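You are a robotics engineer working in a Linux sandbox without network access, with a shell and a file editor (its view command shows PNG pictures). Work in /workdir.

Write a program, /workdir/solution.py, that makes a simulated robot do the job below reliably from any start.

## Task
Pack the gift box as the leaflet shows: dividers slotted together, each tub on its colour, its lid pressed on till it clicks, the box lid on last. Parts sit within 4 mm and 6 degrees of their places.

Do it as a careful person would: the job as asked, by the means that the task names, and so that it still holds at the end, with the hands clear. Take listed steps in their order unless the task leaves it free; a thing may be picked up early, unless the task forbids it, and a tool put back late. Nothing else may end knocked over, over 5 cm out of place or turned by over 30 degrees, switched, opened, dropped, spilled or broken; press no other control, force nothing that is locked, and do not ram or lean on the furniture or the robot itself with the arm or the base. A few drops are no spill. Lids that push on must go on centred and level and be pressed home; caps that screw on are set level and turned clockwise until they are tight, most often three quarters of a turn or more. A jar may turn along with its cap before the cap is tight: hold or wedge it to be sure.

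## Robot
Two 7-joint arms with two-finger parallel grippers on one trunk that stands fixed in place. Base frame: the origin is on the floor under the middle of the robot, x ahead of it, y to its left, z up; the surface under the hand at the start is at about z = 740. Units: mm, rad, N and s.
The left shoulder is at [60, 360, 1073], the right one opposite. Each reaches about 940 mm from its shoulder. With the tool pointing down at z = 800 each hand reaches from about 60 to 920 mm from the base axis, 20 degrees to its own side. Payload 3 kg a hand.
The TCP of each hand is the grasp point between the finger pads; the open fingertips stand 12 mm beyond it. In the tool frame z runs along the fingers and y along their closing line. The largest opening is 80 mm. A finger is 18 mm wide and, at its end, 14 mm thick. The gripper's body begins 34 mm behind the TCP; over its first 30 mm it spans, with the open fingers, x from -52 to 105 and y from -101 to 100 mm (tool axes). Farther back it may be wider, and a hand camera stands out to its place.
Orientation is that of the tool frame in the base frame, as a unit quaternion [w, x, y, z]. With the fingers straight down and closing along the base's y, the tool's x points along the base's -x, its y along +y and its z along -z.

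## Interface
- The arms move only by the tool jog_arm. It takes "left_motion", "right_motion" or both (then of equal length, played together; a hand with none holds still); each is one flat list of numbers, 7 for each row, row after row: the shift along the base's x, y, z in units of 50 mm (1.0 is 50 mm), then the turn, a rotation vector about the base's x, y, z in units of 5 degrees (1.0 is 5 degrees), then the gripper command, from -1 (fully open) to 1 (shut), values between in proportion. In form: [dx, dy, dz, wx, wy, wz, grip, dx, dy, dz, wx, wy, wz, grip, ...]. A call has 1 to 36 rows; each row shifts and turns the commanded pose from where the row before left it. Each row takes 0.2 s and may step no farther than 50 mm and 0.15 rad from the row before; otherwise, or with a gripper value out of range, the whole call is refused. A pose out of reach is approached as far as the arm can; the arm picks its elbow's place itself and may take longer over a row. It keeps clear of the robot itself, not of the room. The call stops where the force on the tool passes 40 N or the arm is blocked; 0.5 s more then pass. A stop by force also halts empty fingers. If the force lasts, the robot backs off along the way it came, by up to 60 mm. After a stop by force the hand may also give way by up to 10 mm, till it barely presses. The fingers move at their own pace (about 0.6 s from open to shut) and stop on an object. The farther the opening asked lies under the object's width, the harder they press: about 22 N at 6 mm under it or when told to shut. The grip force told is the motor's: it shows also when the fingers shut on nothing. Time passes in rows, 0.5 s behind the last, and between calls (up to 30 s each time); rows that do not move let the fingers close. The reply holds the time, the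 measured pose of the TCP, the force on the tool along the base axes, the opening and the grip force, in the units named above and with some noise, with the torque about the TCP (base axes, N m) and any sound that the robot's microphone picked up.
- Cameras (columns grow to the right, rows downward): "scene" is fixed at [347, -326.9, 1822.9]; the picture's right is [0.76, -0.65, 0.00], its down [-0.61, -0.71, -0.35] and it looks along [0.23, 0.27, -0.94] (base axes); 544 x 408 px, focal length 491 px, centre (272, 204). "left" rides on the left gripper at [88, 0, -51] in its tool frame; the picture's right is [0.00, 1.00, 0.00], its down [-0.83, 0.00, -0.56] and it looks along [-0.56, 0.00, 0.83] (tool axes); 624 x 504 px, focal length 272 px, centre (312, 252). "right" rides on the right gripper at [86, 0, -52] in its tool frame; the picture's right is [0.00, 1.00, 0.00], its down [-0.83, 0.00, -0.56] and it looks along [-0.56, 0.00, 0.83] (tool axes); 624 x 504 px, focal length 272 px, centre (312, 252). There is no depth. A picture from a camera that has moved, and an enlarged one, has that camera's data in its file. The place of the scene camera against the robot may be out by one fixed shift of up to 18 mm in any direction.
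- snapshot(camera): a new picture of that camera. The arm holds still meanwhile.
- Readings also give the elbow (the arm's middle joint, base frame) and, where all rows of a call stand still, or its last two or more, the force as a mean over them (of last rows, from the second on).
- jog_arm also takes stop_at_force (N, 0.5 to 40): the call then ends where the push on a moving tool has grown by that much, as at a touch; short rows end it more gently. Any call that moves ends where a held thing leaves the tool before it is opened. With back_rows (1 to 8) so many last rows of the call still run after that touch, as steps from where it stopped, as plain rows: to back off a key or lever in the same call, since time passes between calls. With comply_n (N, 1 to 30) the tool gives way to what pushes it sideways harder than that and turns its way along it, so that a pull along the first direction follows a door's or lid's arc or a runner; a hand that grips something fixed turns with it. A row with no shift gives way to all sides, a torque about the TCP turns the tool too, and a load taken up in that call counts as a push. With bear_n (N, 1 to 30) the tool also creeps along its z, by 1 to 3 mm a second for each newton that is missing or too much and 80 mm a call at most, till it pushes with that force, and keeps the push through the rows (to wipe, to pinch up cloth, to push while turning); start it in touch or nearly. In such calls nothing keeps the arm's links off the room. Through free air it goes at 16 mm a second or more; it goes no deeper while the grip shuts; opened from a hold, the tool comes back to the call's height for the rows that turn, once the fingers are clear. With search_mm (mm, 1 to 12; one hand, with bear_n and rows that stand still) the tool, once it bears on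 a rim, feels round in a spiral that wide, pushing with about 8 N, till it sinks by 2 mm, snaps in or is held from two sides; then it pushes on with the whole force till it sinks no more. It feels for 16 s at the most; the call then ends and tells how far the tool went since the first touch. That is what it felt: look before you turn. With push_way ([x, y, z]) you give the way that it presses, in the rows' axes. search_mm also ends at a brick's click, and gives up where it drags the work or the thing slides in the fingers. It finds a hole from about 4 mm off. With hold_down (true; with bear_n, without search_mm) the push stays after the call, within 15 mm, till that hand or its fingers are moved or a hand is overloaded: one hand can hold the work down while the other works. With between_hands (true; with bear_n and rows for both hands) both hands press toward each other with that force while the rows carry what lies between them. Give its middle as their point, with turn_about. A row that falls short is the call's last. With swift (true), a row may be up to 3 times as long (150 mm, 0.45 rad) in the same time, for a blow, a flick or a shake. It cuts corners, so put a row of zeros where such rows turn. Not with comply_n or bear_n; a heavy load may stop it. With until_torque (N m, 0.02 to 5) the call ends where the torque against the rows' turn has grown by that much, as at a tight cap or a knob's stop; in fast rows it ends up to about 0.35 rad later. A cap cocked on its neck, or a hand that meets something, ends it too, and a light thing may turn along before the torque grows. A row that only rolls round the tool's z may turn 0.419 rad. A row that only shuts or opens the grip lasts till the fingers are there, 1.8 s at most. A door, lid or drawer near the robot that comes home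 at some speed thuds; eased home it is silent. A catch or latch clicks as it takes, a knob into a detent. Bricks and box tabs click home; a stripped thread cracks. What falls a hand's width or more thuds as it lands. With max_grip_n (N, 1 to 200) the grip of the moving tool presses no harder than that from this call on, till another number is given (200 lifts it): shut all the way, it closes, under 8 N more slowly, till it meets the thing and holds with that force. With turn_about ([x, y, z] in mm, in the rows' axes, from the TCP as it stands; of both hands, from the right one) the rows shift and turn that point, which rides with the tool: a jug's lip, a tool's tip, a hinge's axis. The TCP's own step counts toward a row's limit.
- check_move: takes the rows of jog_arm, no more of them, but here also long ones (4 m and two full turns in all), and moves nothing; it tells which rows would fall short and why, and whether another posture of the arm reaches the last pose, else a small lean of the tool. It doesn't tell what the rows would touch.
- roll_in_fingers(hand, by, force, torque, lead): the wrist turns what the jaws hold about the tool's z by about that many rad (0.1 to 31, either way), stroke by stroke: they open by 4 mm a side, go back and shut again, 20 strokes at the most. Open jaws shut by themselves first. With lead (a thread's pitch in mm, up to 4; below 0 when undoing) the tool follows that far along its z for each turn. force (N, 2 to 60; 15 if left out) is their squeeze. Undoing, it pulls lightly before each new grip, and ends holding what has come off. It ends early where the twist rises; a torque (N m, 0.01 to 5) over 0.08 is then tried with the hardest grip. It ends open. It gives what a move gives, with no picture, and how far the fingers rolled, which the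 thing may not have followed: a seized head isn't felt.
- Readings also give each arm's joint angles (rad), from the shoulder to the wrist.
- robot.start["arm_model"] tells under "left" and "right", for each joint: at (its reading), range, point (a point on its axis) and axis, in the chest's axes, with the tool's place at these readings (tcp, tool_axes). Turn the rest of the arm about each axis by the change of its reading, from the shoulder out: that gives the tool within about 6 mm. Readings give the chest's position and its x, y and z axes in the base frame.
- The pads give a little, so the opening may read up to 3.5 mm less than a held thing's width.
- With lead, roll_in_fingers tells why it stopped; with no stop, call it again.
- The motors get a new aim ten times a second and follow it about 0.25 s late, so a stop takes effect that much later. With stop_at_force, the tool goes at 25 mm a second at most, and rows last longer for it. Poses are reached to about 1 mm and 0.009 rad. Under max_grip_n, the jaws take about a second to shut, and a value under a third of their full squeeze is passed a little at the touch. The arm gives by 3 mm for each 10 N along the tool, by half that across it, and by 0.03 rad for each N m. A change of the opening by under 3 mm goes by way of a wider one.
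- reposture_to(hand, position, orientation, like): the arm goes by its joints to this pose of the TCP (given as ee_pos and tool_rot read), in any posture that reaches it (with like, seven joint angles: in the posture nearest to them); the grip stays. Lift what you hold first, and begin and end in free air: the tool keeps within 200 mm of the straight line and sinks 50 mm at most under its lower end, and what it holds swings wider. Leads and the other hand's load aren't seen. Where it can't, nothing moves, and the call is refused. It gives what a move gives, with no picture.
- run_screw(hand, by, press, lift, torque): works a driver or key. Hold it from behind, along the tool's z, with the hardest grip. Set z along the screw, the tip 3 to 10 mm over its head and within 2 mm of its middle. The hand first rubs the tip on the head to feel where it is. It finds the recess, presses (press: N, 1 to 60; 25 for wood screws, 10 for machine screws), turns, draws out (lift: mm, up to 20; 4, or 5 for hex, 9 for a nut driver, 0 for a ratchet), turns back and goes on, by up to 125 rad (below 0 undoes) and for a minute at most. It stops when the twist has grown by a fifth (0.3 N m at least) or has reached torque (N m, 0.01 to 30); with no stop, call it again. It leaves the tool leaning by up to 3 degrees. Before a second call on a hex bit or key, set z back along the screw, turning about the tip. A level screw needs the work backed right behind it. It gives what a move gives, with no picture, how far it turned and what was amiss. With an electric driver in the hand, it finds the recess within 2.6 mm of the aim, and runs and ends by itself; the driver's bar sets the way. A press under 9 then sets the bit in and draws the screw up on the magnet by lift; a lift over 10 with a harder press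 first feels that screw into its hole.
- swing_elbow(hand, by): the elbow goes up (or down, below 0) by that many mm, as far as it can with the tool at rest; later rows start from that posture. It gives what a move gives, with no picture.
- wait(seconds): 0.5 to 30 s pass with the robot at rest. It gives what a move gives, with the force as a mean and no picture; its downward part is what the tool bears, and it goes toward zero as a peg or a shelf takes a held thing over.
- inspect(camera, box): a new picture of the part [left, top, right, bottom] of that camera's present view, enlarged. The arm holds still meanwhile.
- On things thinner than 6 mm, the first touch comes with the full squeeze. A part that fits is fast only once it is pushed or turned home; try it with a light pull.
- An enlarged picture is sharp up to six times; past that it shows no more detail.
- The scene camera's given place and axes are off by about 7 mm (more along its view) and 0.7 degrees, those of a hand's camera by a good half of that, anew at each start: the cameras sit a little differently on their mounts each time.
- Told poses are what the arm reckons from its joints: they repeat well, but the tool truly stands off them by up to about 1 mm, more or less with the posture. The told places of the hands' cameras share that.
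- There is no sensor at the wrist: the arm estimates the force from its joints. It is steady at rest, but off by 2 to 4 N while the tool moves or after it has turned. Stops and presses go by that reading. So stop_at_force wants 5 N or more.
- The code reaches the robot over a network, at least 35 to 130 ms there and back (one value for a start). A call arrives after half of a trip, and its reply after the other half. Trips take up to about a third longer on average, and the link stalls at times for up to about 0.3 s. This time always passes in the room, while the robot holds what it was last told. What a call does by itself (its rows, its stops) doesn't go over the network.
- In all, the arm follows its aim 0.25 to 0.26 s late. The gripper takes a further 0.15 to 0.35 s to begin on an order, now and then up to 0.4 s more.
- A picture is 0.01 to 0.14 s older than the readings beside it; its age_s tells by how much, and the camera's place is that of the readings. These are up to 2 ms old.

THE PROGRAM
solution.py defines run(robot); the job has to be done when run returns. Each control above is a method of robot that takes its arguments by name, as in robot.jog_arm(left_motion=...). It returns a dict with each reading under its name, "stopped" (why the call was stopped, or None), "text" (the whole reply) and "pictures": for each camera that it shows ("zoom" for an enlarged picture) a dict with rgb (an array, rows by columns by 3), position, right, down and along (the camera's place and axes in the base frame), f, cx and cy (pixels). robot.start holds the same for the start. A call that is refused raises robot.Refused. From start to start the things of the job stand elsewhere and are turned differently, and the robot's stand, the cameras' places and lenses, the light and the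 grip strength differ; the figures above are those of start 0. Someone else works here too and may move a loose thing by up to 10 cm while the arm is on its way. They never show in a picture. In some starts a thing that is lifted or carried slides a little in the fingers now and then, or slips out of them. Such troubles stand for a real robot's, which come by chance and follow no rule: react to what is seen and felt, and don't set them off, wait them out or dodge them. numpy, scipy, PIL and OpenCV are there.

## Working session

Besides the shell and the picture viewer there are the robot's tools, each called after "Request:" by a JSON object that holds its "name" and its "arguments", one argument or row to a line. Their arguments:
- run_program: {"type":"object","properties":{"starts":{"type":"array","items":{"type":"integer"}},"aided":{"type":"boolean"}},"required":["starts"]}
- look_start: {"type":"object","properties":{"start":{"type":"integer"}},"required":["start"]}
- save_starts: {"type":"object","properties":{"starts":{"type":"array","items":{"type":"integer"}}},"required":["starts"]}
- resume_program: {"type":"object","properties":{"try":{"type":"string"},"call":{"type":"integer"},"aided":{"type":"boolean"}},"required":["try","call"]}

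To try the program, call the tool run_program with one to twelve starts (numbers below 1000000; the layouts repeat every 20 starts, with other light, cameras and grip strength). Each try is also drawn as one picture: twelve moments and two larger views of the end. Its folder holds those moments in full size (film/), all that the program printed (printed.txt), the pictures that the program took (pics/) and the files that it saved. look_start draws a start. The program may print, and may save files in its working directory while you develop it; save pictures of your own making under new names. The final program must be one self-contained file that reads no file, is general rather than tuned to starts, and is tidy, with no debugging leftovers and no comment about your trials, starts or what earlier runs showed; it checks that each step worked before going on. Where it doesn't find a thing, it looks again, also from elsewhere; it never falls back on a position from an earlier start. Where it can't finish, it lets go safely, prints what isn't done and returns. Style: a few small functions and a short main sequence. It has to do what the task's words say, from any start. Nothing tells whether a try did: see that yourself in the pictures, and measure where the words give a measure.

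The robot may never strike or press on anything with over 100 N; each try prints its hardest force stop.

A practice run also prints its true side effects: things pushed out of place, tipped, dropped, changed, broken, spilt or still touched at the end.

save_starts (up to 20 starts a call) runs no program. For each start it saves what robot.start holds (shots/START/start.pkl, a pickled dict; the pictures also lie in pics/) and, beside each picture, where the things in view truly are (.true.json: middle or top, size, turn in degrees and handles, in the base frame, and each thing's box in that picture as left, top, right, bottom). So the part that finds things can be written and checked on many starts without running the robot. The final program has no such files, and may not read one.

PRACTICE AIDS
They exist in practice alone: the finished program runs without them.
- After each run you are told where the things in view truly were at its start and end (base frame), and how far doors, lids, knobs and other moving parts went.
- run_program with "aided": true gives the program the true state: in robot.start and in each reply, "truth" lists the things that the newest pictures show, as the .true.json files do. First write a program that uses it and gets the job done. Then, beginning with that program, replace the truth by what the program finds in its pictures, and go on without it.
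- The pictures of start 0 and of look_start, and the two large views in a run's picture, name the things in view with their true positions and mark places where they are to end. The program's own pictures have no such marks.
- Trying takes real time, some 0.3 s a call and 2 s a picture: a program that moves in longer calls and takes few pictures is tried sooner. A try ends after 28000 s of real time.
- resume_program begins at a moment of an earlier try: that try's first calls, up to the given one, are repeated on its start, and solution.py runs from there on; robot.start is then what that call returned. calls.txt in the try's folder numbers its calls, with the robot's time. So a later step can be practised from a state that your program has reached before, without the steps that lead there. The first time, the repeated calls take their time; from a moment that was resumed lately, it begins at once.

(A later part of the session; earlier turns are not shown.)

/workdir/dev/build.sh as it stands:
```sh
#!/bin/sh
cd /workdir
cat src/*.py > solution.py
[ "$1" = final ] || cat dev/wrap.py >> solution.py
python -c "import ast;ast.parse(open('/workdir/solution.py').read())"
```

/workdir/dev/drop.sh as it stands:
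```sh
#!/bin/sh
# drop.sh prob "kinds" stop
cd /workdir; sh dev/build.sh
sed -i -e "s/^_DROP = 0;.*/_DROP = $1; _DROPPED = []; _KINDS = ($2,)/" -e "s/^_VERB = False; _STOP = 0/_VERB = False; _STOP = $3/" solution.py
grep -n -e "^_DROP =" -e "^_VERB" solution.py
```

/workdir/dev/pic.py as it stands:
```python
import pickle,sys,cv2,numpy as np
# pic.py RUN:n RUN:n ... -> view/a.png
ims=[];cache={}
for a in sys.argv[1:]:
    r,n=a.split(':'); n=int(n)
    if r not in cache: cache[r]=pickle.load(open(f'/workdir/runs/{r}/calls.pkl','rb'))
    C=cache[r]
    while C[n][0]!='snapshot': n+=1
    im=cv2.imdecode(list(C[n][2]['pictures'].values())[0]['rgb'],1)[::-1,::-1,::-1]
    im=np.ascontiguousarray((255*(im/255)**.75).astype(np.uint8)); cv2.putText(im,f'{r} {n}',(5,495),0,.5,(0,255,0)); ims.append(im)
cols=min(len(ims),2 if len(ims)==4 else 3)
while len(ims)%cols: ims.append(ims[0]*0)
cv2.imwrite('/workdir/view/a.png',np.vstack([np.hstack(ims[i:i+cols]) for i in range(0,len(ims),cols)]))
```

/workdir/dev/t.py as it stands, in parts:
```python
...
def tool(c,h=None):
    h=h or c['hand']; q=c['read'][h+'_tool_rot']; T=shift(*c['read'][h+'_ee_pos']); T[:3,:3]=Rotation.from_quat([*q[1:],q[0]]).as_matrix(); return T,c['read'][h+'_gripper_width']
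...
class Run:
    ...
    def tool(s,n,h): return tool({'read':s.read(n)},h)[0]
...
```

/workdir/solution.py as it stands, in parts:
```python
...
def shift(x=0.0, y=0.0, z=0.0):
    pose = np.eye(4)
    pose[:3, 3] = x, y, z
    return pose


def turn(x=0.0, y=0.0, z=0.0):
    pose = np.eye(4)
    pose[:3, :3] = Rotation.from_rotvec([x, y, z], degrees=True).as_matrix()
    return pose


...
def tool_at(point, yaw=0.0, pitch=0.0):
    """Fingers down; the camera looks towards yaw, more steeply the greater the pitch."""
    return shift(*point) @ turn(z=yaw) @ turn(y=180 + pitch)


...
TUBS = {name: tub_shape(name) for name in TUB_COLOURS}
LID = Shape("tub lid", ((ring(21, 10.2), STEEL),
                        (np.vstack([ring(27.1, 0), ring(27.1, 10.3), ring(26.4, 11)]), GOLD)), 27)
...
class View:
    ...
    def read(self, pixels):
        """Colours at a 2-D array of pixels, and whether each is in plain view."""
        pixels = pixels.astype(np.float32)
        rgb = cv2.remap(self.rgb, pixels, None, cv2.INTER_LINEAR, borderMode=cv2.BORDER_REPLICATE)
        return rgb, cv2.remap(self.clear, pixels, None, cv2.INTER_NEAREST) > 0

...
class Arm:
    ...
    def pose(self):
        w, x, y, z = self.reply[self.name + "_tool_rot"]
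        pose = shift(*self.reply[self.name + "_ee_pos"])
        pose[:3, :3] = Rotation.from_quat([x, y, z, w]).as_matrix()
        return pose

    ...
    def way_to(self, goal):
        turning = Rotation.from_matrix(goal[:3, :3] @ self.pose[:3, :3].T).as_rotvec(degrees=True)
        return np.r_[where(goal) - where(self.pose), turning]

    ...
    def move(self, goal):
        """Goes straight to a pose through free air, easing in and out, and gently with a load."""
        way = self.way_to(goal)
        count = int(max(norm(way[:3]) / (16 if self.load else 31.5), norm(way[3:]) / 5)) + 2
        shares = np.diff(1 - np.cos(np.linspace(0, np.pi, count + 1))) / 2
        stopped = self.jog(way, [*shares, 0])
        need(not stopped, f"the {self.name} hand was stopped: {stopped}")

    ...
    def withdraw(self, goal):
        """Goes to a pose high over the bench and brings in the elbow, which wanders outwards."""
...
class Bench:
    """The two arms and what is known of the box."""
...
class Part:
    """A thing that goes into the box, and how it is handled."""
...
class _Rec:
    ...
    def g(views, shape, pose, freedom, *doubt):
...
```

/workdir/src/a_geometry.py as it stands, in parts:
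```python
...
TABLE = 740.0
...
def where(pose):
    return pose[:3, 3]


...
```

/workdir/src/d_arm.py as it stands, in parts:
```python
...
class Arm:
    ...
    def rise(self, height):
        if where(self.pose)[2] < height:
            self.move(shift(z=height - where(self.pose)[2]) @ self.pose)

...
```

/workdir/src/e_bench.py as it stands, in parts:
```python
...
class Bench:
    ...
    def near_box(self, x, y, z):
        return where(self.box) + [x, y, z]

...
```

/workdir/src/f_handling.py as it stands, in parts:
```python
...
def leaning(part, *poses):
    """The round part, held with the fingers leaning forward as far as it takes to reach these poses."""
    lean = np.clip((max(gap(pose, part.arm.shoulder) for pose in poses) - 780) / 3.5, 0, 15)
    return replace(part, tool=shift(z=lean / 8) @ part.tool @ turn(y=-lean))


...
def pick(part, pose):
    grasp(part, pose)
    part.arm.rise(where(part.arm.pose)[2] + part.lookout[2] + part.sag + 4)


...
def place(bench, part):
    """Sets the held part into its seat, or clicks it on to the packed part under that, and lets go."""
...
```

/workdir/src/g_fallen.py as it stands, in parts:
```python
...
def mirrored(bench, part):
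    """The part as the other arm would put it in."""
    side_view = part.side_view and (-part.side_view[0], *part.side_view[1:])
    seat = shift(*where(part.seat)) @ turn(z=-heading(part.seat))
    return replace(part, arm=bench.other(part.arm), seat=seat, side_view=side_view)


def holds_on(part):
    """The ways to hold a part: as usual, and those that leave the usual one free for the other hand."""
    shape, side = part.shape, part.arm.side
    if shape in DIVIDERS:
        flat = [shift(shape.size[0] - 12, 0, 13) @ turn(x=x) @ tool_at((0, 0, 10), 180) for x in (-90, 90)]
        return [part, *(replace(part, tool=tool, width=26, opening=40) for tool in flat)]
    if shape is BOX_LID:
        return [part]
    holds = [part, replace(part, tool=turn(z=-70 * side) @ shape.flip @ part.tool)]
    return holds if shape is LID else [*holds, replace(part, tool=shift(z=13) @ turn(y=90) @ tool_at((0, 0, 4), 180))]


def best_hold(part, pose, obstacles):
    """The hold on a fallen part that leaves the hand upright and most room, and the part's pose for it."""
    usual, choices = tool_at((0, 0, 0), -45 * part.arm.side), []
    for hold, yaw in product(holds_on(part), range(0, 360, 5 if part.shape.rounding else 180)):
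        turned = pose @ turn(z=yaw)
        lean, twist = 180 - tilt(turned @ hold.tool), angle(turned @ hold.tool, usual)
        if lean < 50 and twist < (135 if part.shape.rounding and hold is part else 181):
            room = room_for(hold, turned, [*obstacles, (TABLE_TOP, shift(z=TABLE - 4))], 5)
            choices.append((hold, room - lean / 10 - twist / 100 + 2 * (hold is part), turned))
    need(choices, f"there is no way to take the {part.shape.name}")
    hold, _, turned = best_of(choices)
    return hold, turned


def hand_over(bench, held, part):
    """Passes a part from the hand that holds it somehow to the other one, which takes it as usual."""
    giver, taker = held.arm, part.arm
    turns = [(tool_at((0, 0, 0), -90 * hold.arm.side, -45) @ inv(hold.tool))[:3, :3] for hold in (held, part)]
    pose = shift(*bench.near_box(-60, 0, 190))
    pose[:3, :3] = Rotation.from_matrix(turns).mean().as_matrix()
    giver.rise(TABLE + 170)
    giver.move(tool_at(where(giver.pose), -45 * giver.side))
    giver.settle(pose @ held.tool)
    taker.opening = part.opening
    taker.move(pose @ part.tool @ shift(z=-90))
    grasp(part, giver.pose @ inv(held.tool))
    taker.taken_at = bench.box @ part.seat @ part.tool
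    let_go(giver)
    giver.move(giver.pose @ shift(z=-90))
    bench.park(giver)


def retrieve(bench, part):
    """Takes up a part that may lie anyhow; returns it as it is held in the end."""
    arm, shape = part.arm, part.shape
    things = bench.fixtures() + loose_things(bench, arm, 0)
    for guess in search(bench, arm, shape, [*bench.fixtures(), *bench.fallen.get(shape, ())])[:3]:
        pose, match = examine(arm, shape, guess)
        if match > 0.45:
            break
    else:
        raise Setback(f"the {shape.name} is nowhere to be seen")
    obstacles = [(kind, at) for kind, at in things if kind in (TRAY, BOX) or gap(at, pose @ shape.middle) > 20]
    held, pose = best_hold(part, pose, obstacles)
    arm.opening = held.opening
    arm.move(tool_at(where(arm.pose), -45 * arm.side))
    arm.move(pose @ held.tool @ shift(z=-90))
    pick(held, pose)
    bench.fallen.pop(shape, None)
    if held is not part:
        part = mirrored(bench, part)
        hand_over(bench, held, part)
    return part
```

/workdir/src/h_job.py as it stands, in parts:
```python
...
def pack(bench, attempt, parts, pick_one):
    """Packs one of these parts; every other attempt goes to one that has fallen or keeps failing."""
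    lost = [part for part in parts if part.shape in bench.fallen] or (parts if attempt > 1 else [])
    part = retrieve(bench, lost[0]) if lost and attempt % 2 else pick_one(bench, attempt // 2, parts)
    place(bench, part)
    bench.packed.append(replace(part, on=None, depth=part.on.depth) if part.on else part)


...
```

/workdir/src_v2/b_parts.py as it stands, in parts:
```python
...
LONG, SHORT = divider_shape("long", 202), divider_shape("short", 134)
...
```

```bash
cd /workdir; cat > dev/fl.sh <<'E'
#!/bin/sh
# fl.sh run maxlines : fallen-part log
grep -e "^!!" -e "search" -e "examine" -e "  hold" -e "  pick" -e "^==  *pack" -e "^== close" -e "fit sight" -e "stop_at_force" -e Traceback -e Error /workdir/runs/$1/log.txt | awk '/DROP/{n++} n>0' | grep -v "{'stop_at_force': [78]} *$" | sed -e "s/[a-z]* hand): the force on the tool changed by as.*heard/STOP heard/" -e "s/[a-z]* hand): the force on the tool changed by as.*/STOP/" -e "s/{'stop_at_force': /f/" -e 's/  */ /g' -e 's/\[ /[/g' -e 's/\. / /g' -e 's/\.\]/]/g' | head -$2 | cut -c1-170
E
sh dev/fl.sh 024_start0 60; echo; sh dev/fl.sh 024_start1 40
```

```text
!! DROP pistachio tub 13 16 [([611.0, -102.0, 770.0], 90)]
 search pistachio tub [610 -102 771 89] [600 -70 795 89] [603 -80 787 91] [611 -79 770 95] truth [([611.0, -102.0, 770.0], 90)] 9s
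 examine pistachio tub [610.7 -101.8 770 ] tilt 91 m=0.59 truth [([611.0, -102.0, 770.0], 90)]
 hold other 180 lean 15 yaw -90 room 0.2
 pick pistachio tub [610.6 -80.9 770.3] yaw -177 lean 90.0
 fit sight walnut tub m=0.79 at [433.4 24.8 740 ] h=-45.0 tilt=0.0 moved [-0.6 1.7 0 ] err [0.4 -0.2 -0.1] ttilt 0 0.0s
 pick walnut tub [433.4 24.8 740 ] yaw -45 lean 0.0
 #144 t=310.6 left [552.8, -90.2, 783.4] F [1.0, 0.6, -0.7] w 51.0 f7} STOP
== pack_tub call 150
 fit sight almond tub m=0.86 at [437.5 -82.2 740.1] h=-45.0 tilt=0.0 moved [-0 2 0.1] err [0.5 -0.2 -0 ] ttilt 0 0.0s
 pick almond tub [437.5 -82.2 740.1] yaw -45 lean 0.0
!! DROP almond tub 8 14 [([548.0, -17.0, 775.0], 68)]
 search pistachio tub [615 -101 771 90] [606 -69 798 85] [610 -80 790 94] [612 -88 783 97] truth [([616.0, -101.0, 770.0], 90)] 7s
 examine pistachio tub [616.7 -100.9 770.7] tilt 91 m=0.59 truth [([616.0, -101.0, 770.0], 90)]
 hold other 180 lean 35 yaw -89 room -1.2
 pick pistachio tub [616.3 -80 771.1] yaw -1 lean 90.0
!! SETBACK the left hand does not reach
 fit sight date tub m=0.76 at [454.1 338.4 744 ] h=-45.0 tilt=0.0 moved [-0.6 -0.2 0 ] err [0.1 0.4 -0.1] ttilt 0 0.0s
 pick date tub [454.1 338.4 744 ] yaw -45 lean 0.0
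!! SETBACK the left hand was stopped: stopped in row 3 (left hand): the force on the tool passed its limit at 45 N (the readings are from after the stop); the commanded p
 search pistachio tub [616 -101 771 90] [607 -69 796 86] [610 -76 790 79] [615 -82 771 108] truth [([616.0, -101.0, 770.0], 90)] 8s
 examine pistachio tub [616.5 -100.8 770.2] tilt 91 m=0.64 truth [([616.0, -101.0, 770.0], 90)]
 hold other 180 lean 30 yaw -89 room -1.7
 pick pistachio tub [616.1 -80 770.5] yaw -0 lean 90.0
!! SETBACK the left hand does not reach
 fit sight date tub m=0.84 at [453.9 338.6 743.9] h=-45.0 tilt=0.0 moved [-0.9 -0.8 -0.1] err [0.9 0.6 -0.2] ttilt 0 0.0s
 pick date tub [453.9 338.6 743.9] yaw -45 lean 0.0
!! SETBACK the left hand was stopped: stopped in row 3 (left hand): the force on the tool passed its limit at 50 N (the readings are from after the stop); the commanded p
 #257 t=556.5 left [453.1, 338.6, 784.0] F [-0.5, -0.2, -1.0] w 50.7 f7} STOP
 search pistachio tub [615 -101 771 90] [606 -69 797 85] [609 -76 790 80] [615 -84 771 66] truth [([616.0, -101.0, 770.0], 90)] 7s
 examine pistachio tub [616.6 -101 770.4] tilt 91 m=0.59 truth [([616.0, -101.0, 770.0], 90)]
 hold other 180 lean 30 yaw -89 room -1.9
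 pick pistachio tub [616.1 -80.1 770.7] yaw -0 lean 90.0
!! SETBACK the left hand does not reach
 fit sight date tub m=0.83 at [453.5 339.1 744 ] h=-45.0 tilt=0.0 moved [-0.4 -0.4 -0 ] err [0.5 0.1 -0.1] ttilt 0 0.0s
 pick date tub [453.5 339.1 744 ] yaw -45 lean 0.0
!! SETBACK the left hand was stopped: stopped in row 2 (left hand): the force on the tool passed its limit at 47 N (the readings are from after the stop); the commanded p
 search pistachio tub [616 -101 771 90] [607 -70 796 86] [611 -81 791 13] [615 -78 772 85] truth [([616.0, -101.0, 770.0], 90)] 8s
 examine pistachio tub [616.7 -101.1 770.4] tilt 91 m=0.58 truth [([616.0, -101.0, 770.0], 90)]
 hold other 180 lean 35 yaw -89 room -1.1
 pick pistachio tub [616.2 -80.2 770.6] yaw 0 lean 90.0
!! SETBACK the left hand does not reach

!! DROP pistachio tub 11 27 [([568.0, 160.0, 765.0], 0)]
 search pistachio tub [568 160 763 1] [564 157 786 6] [560 149 779 95] [581 -67 794 16] truth [([568.0, 160.0, 765.0], 0)] 7s
 examine pistachio tub [567.6 159 764.3] tilt 3 m=0.68 truth [([568.0, 160.0, 765.0], 0)]
 hold usual lean 3 yaw -46 room 9.0
 pick pistachio tub [567.4 158.1 743.4] yaw -46 lean 0.0
 #132 t=275.4 left [597.1, -78.0, 783.0] F [0.9, -1.8, -0.3] w 51.0 f7} STOP
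== pack_tub call 138
 fit sight walnut tub m=0.74 at [450.8 400.8 739.8] h=-45.0 tilt=0.0 moved [0.6 -0.8 -0.2] err [-0.2 -0.2 -0.3] ttilt 0 0.0s
 pick walnut tub [450.8 400.8 739.8] yaw -45 lean 0.0
!! DROP walnut tub 25 32 [([519.0, -10.0, 770.0], 90)]
 search walnut tub [518 -11 772 81] [515 1 793 97] [516 -7 786 98] [519 -20 763 6] truth [([519.0, -10.0, 770.0], 90)] 6s
 examine walnut tub [519.4 -10.7 769.6] tilt 91 m=0.72 truth [([519.0, -10.0, 770.0], 90)]
 hold other 180 lean 2 yaw 95 room -1.4
 pick walnut tub [521.1 -31.5 770.1] yaw 115 lean 90.0
 #172 t=364.5 left [520.2, -18.6, 781.5] F [-1.1, -0.6, 0.1] w 70.1 f8} STOP
!! SETBACK the fingers met something beside the walnut tub
 fit sight almond tub m=0.89 at [421.7 4.8 740 ] h=-45.0 tilt=0.0 moved [0.5 1.4 0 ] err [-0.3 -0.2 -0.1] ttilt 0 0.0s
 pick almond tub [421.7 4.8 740 ] yaw -45 lean 0.0
 #191 t=403.8 left [589.9, -10.7, 783.1] F [-0.4, -0.4, -0.3] w 50.9 f7} STOP
== pack_tub call 197
 fit sight date tub m=0.82 at [552.7 250.1 743.9] h=-45.0 tilt=0.0 moved [-0.5 -0.2 -0.1] err [-0.3 0.1 -0.2] ttilt 0 0.0s
 pick date tub [552.7 250.1 743.9] yaw -45 lean 0.0
!! DROP date tub 8 10 [([523.0, -18.0, 816.0], 14)]
 #213 t=451.1 left [553.0, 250.0, 794.6] F [0.2, 0.1, 1.3] w 48.8 f7} STOP
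 search walnut tub [514 -12 771 81] [511 -0 792 96] [514 -10 785 94] [516 -30 764 84] truth [([515.0, -11.0, 770.0], 90)] 8s
 examine walnut tub [515.6 -11 769.2] tilt 91 m=0.64 truth [([515.0, -11.0, 770.0], 90)]
 hold other 180 lean 1 yaw 95 room -1.8
 pick walnut tub [517.3 -31.8 769.7] yaw 127 lean 90.0
 #240 t=511.1 left [516.1, -18.8, 789.4] F [-2.0, 1.2, 2.4] w 70.1 f8} STOP
!! SETBACK the fingers met something beside the walnut tub
 fit sight date tub m=0.79 at [550.1 249.1 744 ] h=-45.0 tilt=0.0 moved [-0.6 0.5 0 ] err [0.1 0.1 -0.1] ttilt 0 0.0s
 pick date tub [550.1 249.1 744 ] yaw -45 lean 0.0
 #260 t=550.9 left [522.0, -19.0, 812.0] F [-1.7, -0.9, -0.4] w 51.0 f7} STOP
!! SETBACK the left hand does not reach
 search walnut tub [515 -12 772 81] [511 -7 782 93] [512 -1 792 97] [516 -31 763 82] truth [([516.0, -11.0, 770.0], 90)] 9s
 examine walnut tub [515.8 -11.3 769 ] tilt 91 m=0.58 truth [([516.0, -11.0, 770.0], 90)]
 hold other 180 lean 1 yaw 94 room -1.7
 pick walnut tub [517.2 -32.1 769.4] yaw 78 lean 90.0
 #297 t=637.5 left [517.2, -18.2, 790.4] F [-1.3, -2.4, -0.6] w 70.1 f8} STOP
!! SETBACK the fingers met something beside the walnut tub
```

```bash
cd /workdir; sh dev/fl.sh 024_start2 60 | grep -v -e "fit sight" -e "STOP$"; echo; sh dev/fl.sh 024_start3 80 | grep -v -e "fit sight" -e "STOP$"; grep -B4 -m1 "examine" runs/024_start0/log.txt | grep snap; grep -B4 -m2 "examine" runs/024_start1/log.txt | grep snap; grep -B4 -m1 "examine" runs/024_start2/log.txt | grep snap; grep -B4 -m1 "examine" runs/024_start3/log.txt | grep snap
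```

```text
!! DROP pistachio tub 6 18 [([584.0, 47.0, 770.0], 90)]
 search pistachio tub [585 46 771 91] [639 -71 794 18] [581 44 798 97] [580 76 790 82] truth [([584.0, 47.0, 770.0], 90)] 7s
 examine pistachio tub [584.9 47.2 769.7] tilt 90 m=0.67 truth [([584.0, 47.0, 770.0], 90)]
 hold other 180 lean 0 yaw -88 room -1.5
 pick pistachio tub [584.3 68.1 769.6] yaw 117 lean 90.0
!! SETBACK the fingers met something beside the pistachio tub
 pick walnut tub [560.9 334.7 744 ] yaw -45 lean 0.0
== pack_tub call 148
 pick almond tub [538.2 457.3 740.1] yaw -45 lean 0.0
!! DROP almond tub 2 32 [([542.0, 444.0, 761.0], 0)]
 search pistachio tub [585 46 771 92] [584 56 758 15] [584 69 772 84] [579 66 792 4] truth [([584.0, 47.0, 770.0], 90)] 7s
 examine pistachio tub [584.9 47.2 769.8] tilt 90 m=0.67 truth [([584.0, 47.0, 770.0], 90)]
 hold other 180 lean 0 yaw -88 room -1.7
 pick pistachio tub [584.1 68.1 769.7] yaw 96 lean 90.0
!! SETBACK the fingers met something beside the pistachio tub
 pick almond tub [542.3 445 740 ] yaw -45 lean 0.0
== pack_tub call 206
 pick date tub [499.6 82.6 740 ] yaw -45 lean 0.0
!! DROP date tub 0 9 [([503.0, 78.0, 761.0], 0)]
 search pistachio tub [584 48 774 85] [585 56 758 10] [582 55 782 104] [586 40 766 75] truth [([584.0, 47.0, 770.0], 90)] 9s
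 examine pistachio tub [585 47.6 769.1] tilt 92 m=0.54 truth [([584.0, 47.0, 770.0], 90)]
 hold other 180 lean 20 yaw 91 room 0.2
 pick pistachio tub [585.4 26.8 769.7] yaw 5 lean 90.0
 pick date tub [502.5 78.6 740 ] yaw -40 lean 0.0
== pack_tub call 265
 pick cashew tub [491.2 -41.4 740 ] yaw -40 lean 0.0
!! DROP cashew tub 1 7 [([506.0, -26.0, 761.0], 0)]
 search pistachio tub [580 44 771 90] [579 53 783 107] [579 67 771 85] [582 55 757 8] truth [([580.0, 45.0, 770.0], 90)] 9s
 examine pistachio tub [580.2 44.9 769.7] tilt 91 m=0.66 truth [([580.0, 45.0, 770.0], 90)]
 hold other 180 lean 5 yaw -87 room -1.4
 pick pistachio tub [579.2 65.8 769.9] yaw -4 lean 90.0
!! SETBACK the fingers met something beside the pistachio tub
 pick cashew tub [506.3 -25.3 740 ] yaw -15 lean 0.0
== pack_tub call 325
!! SETBACK the raisin tub is not where it was
 search pistachio tub [578 44 772 91] [577 50 781 100] [581 55 757 5] [613 -70 793 5] truth [([578.0, 44.0, 770.0], 90)] 8s
 examine pistachio tub [578.2 44.4 769.6] tilt 90 m=0.69 truth [([578.0, 44.0, 770.0], 90)]
 hold other 180 lean 35 yaw -93 room 0.3
 pick pistachio tub [579.2 65.3 769.7] yaw 177 lean 90.0
!! SETBACK the fingers met something beside the pistachio tub
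 pick raisin tub [560.4 260.6 744 ] yaw -45 lean 0.0

!! DROP pistachio tub 3 27 [([678.0, 241.0, 765.0], 0)]
 search pistachio tub [679 241 766 4] [675 242 780 99] [672 232 788 91] [676 228 775 84] truth [([678.0, 241.0, 765.0], 0)] 7s
 examine pistachio tub [679.2 240.9 764.8] tilt 1 m=0.67 truth [([678.0, 241.0, 765.0], 0)]
 hold usual lean 1 yaw -46 room 9.0
 pick pistachio tub [679.6 240.5 743.9] yaw -46 lean 0.0
!! SETBACK the left hand does not reach
!! SETBACK the pistachio tub is not where it was
 search pistachio tub [643 236 766 2] [640 225 779 96] [639 237 788 15] [640 216 788 85] truth [([643.0, 236.0, 765.0], 0)] 7s
 examine pistachio tub [643.5 235.7 764.3] tilt 1 m=0.76 truth [([643.0, 236.0, 765.0], 0)]
 hold usual lean 1 yaw -45 room 9.0
 pick pistachio tub [643.8 235.3 743.4] yaw -45 lean 0.0
!! SETBACK the left hand does not reach
 pick pistachio tub [643.8 235.7 743.9] yaw -45 lean 10.0
== pack_tub call 208
 pick walnut tub [647.1 364.4 739.9] yaw -45 lean 0.0
!! DROP walnut tub 17 34 [([638.0, 82.0, 770.0], 12)]
 search walnut tub [639 81 769 12] [637 82 785 8] [630 -151 742 7] [634 89 800 90] truth [([638.0, 82.0, 770.0], 12)] 8s
 examine walnut tub [638.6 81.7 768.4] tilt 12 m=0.71 truth [([638.0, 82.0, 770.0], 12)]
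 hold usual lean 12 yaw -44 room 9.0
 pick walnut tub [638.7 77.3 748 ] yaw -44 lean 0.0
== pack_tub call 254
 pick almond tub [682.3 176.2 743.9] yaw -45 lean 0.0
!! DROP almond tub 9 10 [([691.0, -78.0, 765.0], 0)]
 search almond tub [691 -79 767 2] [682 -66 789 97] [674 -77 798 81] [684 -75 784 11] truth [([691.0, -78.0, 765.0], 0)] 8s
 examine almond tub [691.3 -78.4 765.3] tilt 1 m=0.64 truth [([691.0, -78.0, 765.0], 0)]
 hold usual lean 1 yaw -75 room 4.4
 pick almond tub [691.2 -78.2 744.4] yaw -75 lean 0.0
== pack_tub call 299
 pick date tub [523.4 -35.1 739.9] yaw -45 lean 0.0
!! DROP date tub 0 9 [([521.0, -27.0, 761.0], 0)]
 search date tub [522 -28 758 3] [523 -32 776 11] [625 -88 778 11] [524 -21 771 96] truth [([521.0, -27.0, 761.0], 0)] 8s
 examine date tub [522 -27.6 760 ] tilt 0 m=0.78 truth [([521.0, -27.0, 761.0], 0)]
 hold usual lean 0 yaw -44 room 9.0
 pick date tub [522.1 -27.7 739.1] yaw -44 lean 0.0
== pack_tub call 345
 pick cashew tub [570.4 242.3 744 ] yaw -45 lean 0.0
!! DROP cashew tub 1 10 [([586.0, 208.0, 765.0], 0)]
 search cashew tub [587 208 765 2] [679 -7 753 24] [626 -148 781 3] [629 -153 759 12] truth [([586.0, 208.0, 765.0], 0)] 5s
 examine cashew tub [586.7 208.2 764.4] tilt 0 m=0.67 truth [([586.0, 208.0, 765.0], 0)]
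 hold usual lean 0 yaw -45 room 9.0
 pick cashew tub [586.8 208.2 743.5] yaw -45 lean 0.0
== pack_tub call 390
 pick raisin tub [590 101.7 743.8] yaw -45 lean 0.0
!! DROP raisin tub 4 5 [([613.0, -18.0, 765.0], 0)]
 search raisin tub [614 -19 766 2] [624 -18 779 93] [607 -30 760 91] [613 -6 786 89] truth [([613.0, -18.0, 765.0], 0)] 4s
 examine raisin tub [613.9 -18.2 765.3] tilt 0 m=0.69 truth [([613.0, -18.0, 765.0], 0)]
 hold usual lean 0 yaw -45 room 3.9
 pick raisin tub [613.8 -18.2 744.4] yaw -45 lean 0.0
  #116 snapshot {'camera': 'left'}
  #118 snapshot {'camera': 'left'}
  #120 snapshot {'camera': 'left'}
  #118 snapshot {'camera': 'left'}
  #120 snapshot {'camera': 'left'}
  #122 snapshot {'camera': 'left'}
  #164 snapshot {'camera': 'left'}
  #166 snapshot {'camera': 'left'}
  #168 snapshot {'camera': 'left'}
  #116 snapshot {'camera': 'left'}
  #118 snapshot {'camera': 'left'}
  #120 snapshot {'camera': 'left'}
  #117 snapshot {'camera': 'left'}
  #119 snapshot {'camera': 'left'}
  #121 snapshot {'camera': 'left'}
```

```bash
cd /workdir; python dev/pic.py 024_start0:116 024_start0:118 024_start1:164 024_start1:166 024_start2:116 024_start2:118
```

```text
(no output)
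```

View /workdir/view/a.png

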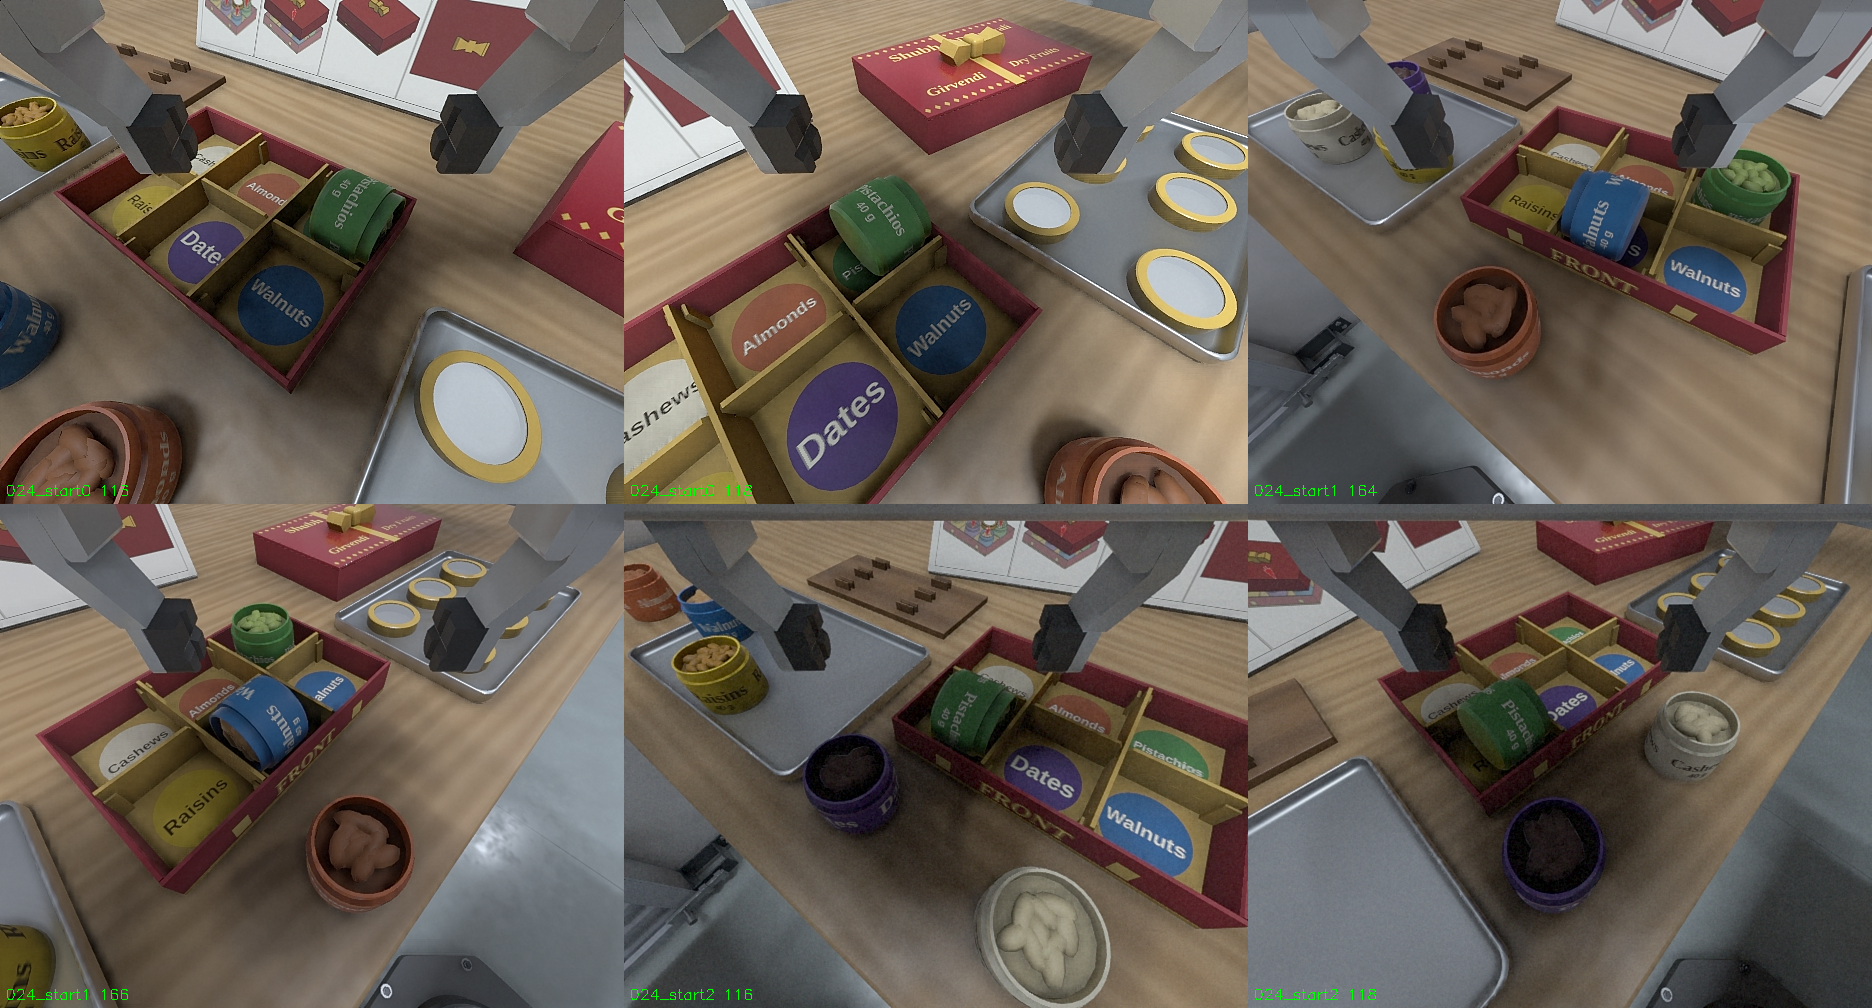

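```bash
cd /workdir; python - <<'E'
s=open('src/g_fallen.py').read()
s=s.replace("""    return holds if shape is LID else [*holds, replace(part, tool=shift(z=13) @ turn(y=-90) @ tool_at((0, 0, 4)))]""","XX")
a=s.index("    return holds if shape is LID else"); b=s.index("def best_hold")
s=s[:a]+'''    if shape is not LID:
        holds += [replace(part, tool=shape.middle @ turn(y=90) @ tool_at((0, 0, 26), yaw), width=41, opening=54) for yaw in (-90, 90)]
    return holds


'''+s[b:]
open('src/g_fallen.py','w').write(s)
E
cat src/a_* src/b_* src/c_* src/d_* src/e_* src/f_* src/g_* > solution.py; cat >> solution.py <<'E'
np.set_printoptions(precision=1,suppress=True,linewidth=200)
def run(robot):
    B=Bench(robot); L,R=B.left,B.right
    def go(a,g,label):
        try: a.move(g); a.move(g)
        except (Setback,robot.Refused) as e: print('   ',label,str(e)[:150])
        print('   ',label,a.name,round(norm(a.way_to(g)),1),np.array(a.reply[a.name+'_joint angles']),g[:3,2],g[:3,0])
    for part in [Part(TUBS['date'],turn(z=-45),L,tool_at((0,0,39.5)),51,70,26,(0,)),Part(LID,turn(z=45),R,tool_at((0,0,14)),53,61,12,(0,)),Part(SHORT,turn(),L,tool_at((-36,0,23)),2,20,26,(0,))]:
      for i,held in enumerate(holds_on(part)[1:]):
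        for w in ((1,.15) if part.shape is SHORT or i else (.15,)):
            m=mirrored(B,part); print(part.shape.name,i,w)
            want=np.vstack([tool_at((0,0,0),-90*h.arm.side,-45)[:3,:3].T for h in (held,m)]); have=np.vstack([h.tool[:3,:3].T for h in (held,m)])
            P=shift(520,0,930); P[:3,:3]=Rotation.align_vectors(want,have,[w,w,1]*2)[0].as_matrix()
            try:
                held.arm.opening,m.arm.opening=held.width,m.opening
                for a in (L,R): a.withdraw(tool_at((520,260*a.side,1000),-45*a.side))
                go(held.arm,P@held.tool,'A'); m.arm.move(P@m.tool@shift(z=-90)); go(m.arm,P@m.tool,'B'); robot.snapshot(camera='scene')
                m.arm.move(m.arm.pose@shift(z=-90)); held.arm.move(held.arm.pose@shift(z=-90))
            except Setback as e: print('  !',str(e)[:200])
E
```

```text
(no output)
```

Request:
{"name": "run_program", "arguments": {
  "starts": [0],
  "aided": true
}}

```text
start 0: the program ran to its end; ended at 261 s after 106 calls; force stops 0; side effects: none; picture: runs/025_start0/film.png
truly, at the start (base frame, mm): gift box middle [578.0, -20.0, 755.0], turned -90.0 degrees; long divider middle [714.0, 265.0, 761.0], turned -84.0 degrees; short divider middle [680.0, 262.0, 761.0], turned -84.0 degrees; short divider middle [646.0, 259.0, 761.0], turned -84.0 degrees; cashew tub middle [466.0, 260.0, 765.0], turned -85.0 degrees; almond tub middle [437.0, -82.0, 761.0], turned 24.0 degrees; pistachio tub middle [539.0, 343.0, 765.0], turned -45.0 degrees; raisin tub middle [541.0, 172.0, 765.0], turned -76.0 degrees; date tub middle [454.0, 338.0, 765.0], turned -99.0 degrees; walnut tub middle [433.0, 25.0, 761.0], turned 58.0 degrees; gift box lid middle [728.0, -320.0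, 767.0], turned -100.0 degrees; tub lid middle [553.0, -203.0, 750.0], turned 68.0 degrees; tub lid middle [557.0, -289.0, 750.0], turned 95.0 degrees; tub lid middle [563.0, -365.0, 750.0], turned 95.0 degrees; tub lid middle [477.0, -295.0, 750.0], turned 95.0 degrees; tub lid middle [483.0, -371.0, 750.0], turned 95.0 degrees
truly, at the end (base frame, mm): gift box middle [578.0, -20.0, 755.0], turned -90.0 degrees; long divider middle [714.0, 265.0, 761.0], turned -84.0 degrees; short divider middle [680.0, 262.0, 761.0], turned -84.0 degrees; short divider middle [646.0, 259.0, 761.0], turned -84.0 degrees; cashew tub middle [466.0, 260.0, 765.0], turned -85.0 degrees; almond tub middle [437.0, -82.0, 761.0], turned 24.0 degrees; pistachio tub middle [539.0, 343.0, 765.0], turned -45.0 degrees; raisin tub middle [541.0, 172.0, 765.0], turned -76.0 degrees; date tub middle [454.0, 338.0, 765.0], turned -99.0 degrees; walnut tub middle [433.0, 25.0, 761.0], turned 58.0 degrees; gift box lid middle [728.0, -320.0, 767.0], turned -100.0 degrees; tub lid middle [557.0, -289.0, 750.0], turned 95.0 degrees; tub lid middle [563.0, -365.0, 750.0], turned 95.0 degrees; tub lid middle [456.0, -209.0, 750.0], turned -99.0 degrees; tub lid middle [477.0, -295.0, 750.0], turned 95.0 degrees; tub lid middle [483.0, -371.0, 750.0], turned 95.0 degrees
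date tub 0 0.15
    A left 0.6 [ 0.2  0.5  0.1  2.2  1.8  1.4 -2.1] [-0.1 -1.   0. ] [-0.6  0.  -0.8]
    B right 0.8 [ 0.4  0.4 -0.1  2.3  1.9  1.5 -3.4] [0.1 1.  0. ] [ 0.6 -0.  -0.8]
date tub 1 1
    A left 0.4 [ 0.4  0.1  0.2  2.3  1.3  0.6 -1.3] [ 0.  -0.7 -0.7] [-0.7  0.5 -0.5]
    B right 0.9 [-0.9 -1.1  1.7  2.5  2.6  0.7 -2.2] [ 0.7  0.5 -0.5] [ 0.  -0.7 -0.7]
date tub 1 0.15
    A left 0.8 [ 0.3  0.2  0.3  2.3  1.2  0.6 -0.7] [ 0.  -0.7 -0.7] [-1.   0.2 -0.2]
    B right 0.4 [ 0.3  0.1  0.3  2.4  1.7  0.4 -2.4] [ 0.3  0.7 -0.7] [-0.  -0.7 -0.7]
date tub 2 1
    A left 0.8 [ 0.5  0.2  0.1  2.2  1.2  0.7 -2.8] [-0.  -0.7 -0.7] [ 0.7  0.5 -0.5]
    B right 1.0 [ 0.2  0.7  0.2  1.6  0.7  1.6 -1.8] [-0.7  0.5 -0.5] [-0.  -0.7 -0.7]
date tub 2 0.15
    A left 1.0 [ 0.4  0.2  0.1  2.2  1.2  0.7 -3.3] [-0.  -0.7 -0.7] [ 1.   0.2 -0.2]
    B right 0.8 [ 0.3  0.3  0.1  2.1  1.   1.  -1.9] [-0.3  0.7 -0.7] [ 0.  -0.7 -0.7]
tub lid 0 0.15
    A right 0.5 [ 0.3  0.5  0.1  2.2  1.8  1.4 -2.1] [-0.1  1.   0. ] [-0.6 -0.  -0.8]
    B left 0.9 [ 0.5  0.4 -0.2  2.3  2.   1.5 -3.3] [ 0.1 -1.  -0. ] [ 0.6  0.  -0.8]
short divider 0 1
    A left 0.7 [ 0.3  0.2  0.2  2.3 -2.1  0.1  0.6] [ 0.7 -0.2 -0.7] [ 0.3  0.9 -0. ]
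    B right 0.5 [ 0.3  0.5  0.1  1.7  0.5  1.5 -0.9] [-0.7  0.2 -0.7] [-0.3 -0.9 -0. ]
short divider 0 0.15
    A left 0.6 [ 0.4  0.3  0.2  2.2  1.5  0.4 -3.6] [ 0.3 -0.7 -0.7] [ 0.9  0.4 -0. ]
    B right 0.4 [ 0.4  0.2  0.1  2.2  1.   1.  -0.6] [-0.3  0.7 -0.7] [-0.9 -0.4  0. ]
short divider 1 1
    A left 0.7 [ 0.3  0.5  0.2  1.8  0.4  1.5 -1. ] [-0.7 -0.2 -0.7] [-0.3  0.9 -0. ]
    B right 0.5 [-0.3  0.2  0.9  2.3 -2.   0.3  0.5] [ 0.7  0.2 -0.7] [ 0.3 -0.9 -0. ]
short divider 1 0.15
    A left 0.6 [ 0.3  0.2  0.2  2.3  1.   0.9 -0.6] [-0.3 -0.7 -0.7] [-0.9  0.4  0. ]
    B right 1.0 [ 1.   0.2 -0.4  2.3  1.7  0.5 -3.6] [ 0.3  0.7 -0.7] [ 0.9 -0.4 -0. ]
```

```bash
cd /workdir; python - <<'E'
s=open('src/g_fallen.py').read()
s=s.replace("if lean < 50 and twist < (135 if part.shape.rounding and hold is part else 181):","if lean < 50 and twist < 135:")
a=s.index("    turns = [(tool_at((0, 0, 0), -90"); b=s.index("    giver.rise(TABLE + 170)")
s=s[:a]+'''    facing = [tool_at((0, 0, 0), -90 * arm.side, -45) for arm in (giver, taker)]
    axes = [np.hstack([tool[:3, :3] for tool in tools]).T for tools in (facing, (held.tool, part.tool))]
    pose = shift(*bench.near_box(-60, 0, 190))
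    pose[:3, :3] = Rotation.align_vectors(*axes, weights=[0.3, 0.3, 1] * 2)[0].as_matrix()
'''+s[b:]
a=s.index("    held, pose = best_hold(part, pose, obstacles)")
s=s[:a]+'''    usual = leaning(part, pose, bench.box @ part.seat)
    held, pose = best_hold(usual, pose, obstacles)
    arm.opening = held.opening
    arm.move(tool_at(where(arm.pose), -45 * arm.side))
    arm.move(pose @ held.tool @ shift(z=-90))
    pick(held, pose)
    bench.fallen.pop(shape, None)
    if held is usual:
        return held
    part = leaning(mirrored(bench, part), bench.box @ part.seat)
    hand_over(bench, held, part)
    return part


'''
open('src/g_fallen.py','w').write(s)
s=open('src/h_job.py').read()
a=s.index('    """Packs one of these parts; every other'); b=s.index("    place(bench, part)\n    bench.packed.append")
s=s[:a]+'''    """Packs one of these parts, a fallen one first; every fourth attempt goes about finding it the other way."""
    lost = [part for part in parts if part.shape in bench.fallen]
    if bool(lost) == (attempt % 4 == 3):
        part = pick_one(bench, attempt, lost or parts)
    else:
        part = retrieve(bench, (lost or parts)[0])
    bench.fallen.pop(part.shape, None)
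'''+s[b:]
open('src/h_job.py','w').write(s)
s=open('src/g_fallen.py').read()
s=s.replace("    bench.fallen.pop(shape, None)\n","")
open('src/g_fallen.py','w').write(s)
E
sh dev/drop.sh 1 "'tub'" 9
```

```text
1149:_VERB = False; _STOP = 9
1223:_DROP = 1; _DROPPED = []; _KINDS = ('tub',)
```

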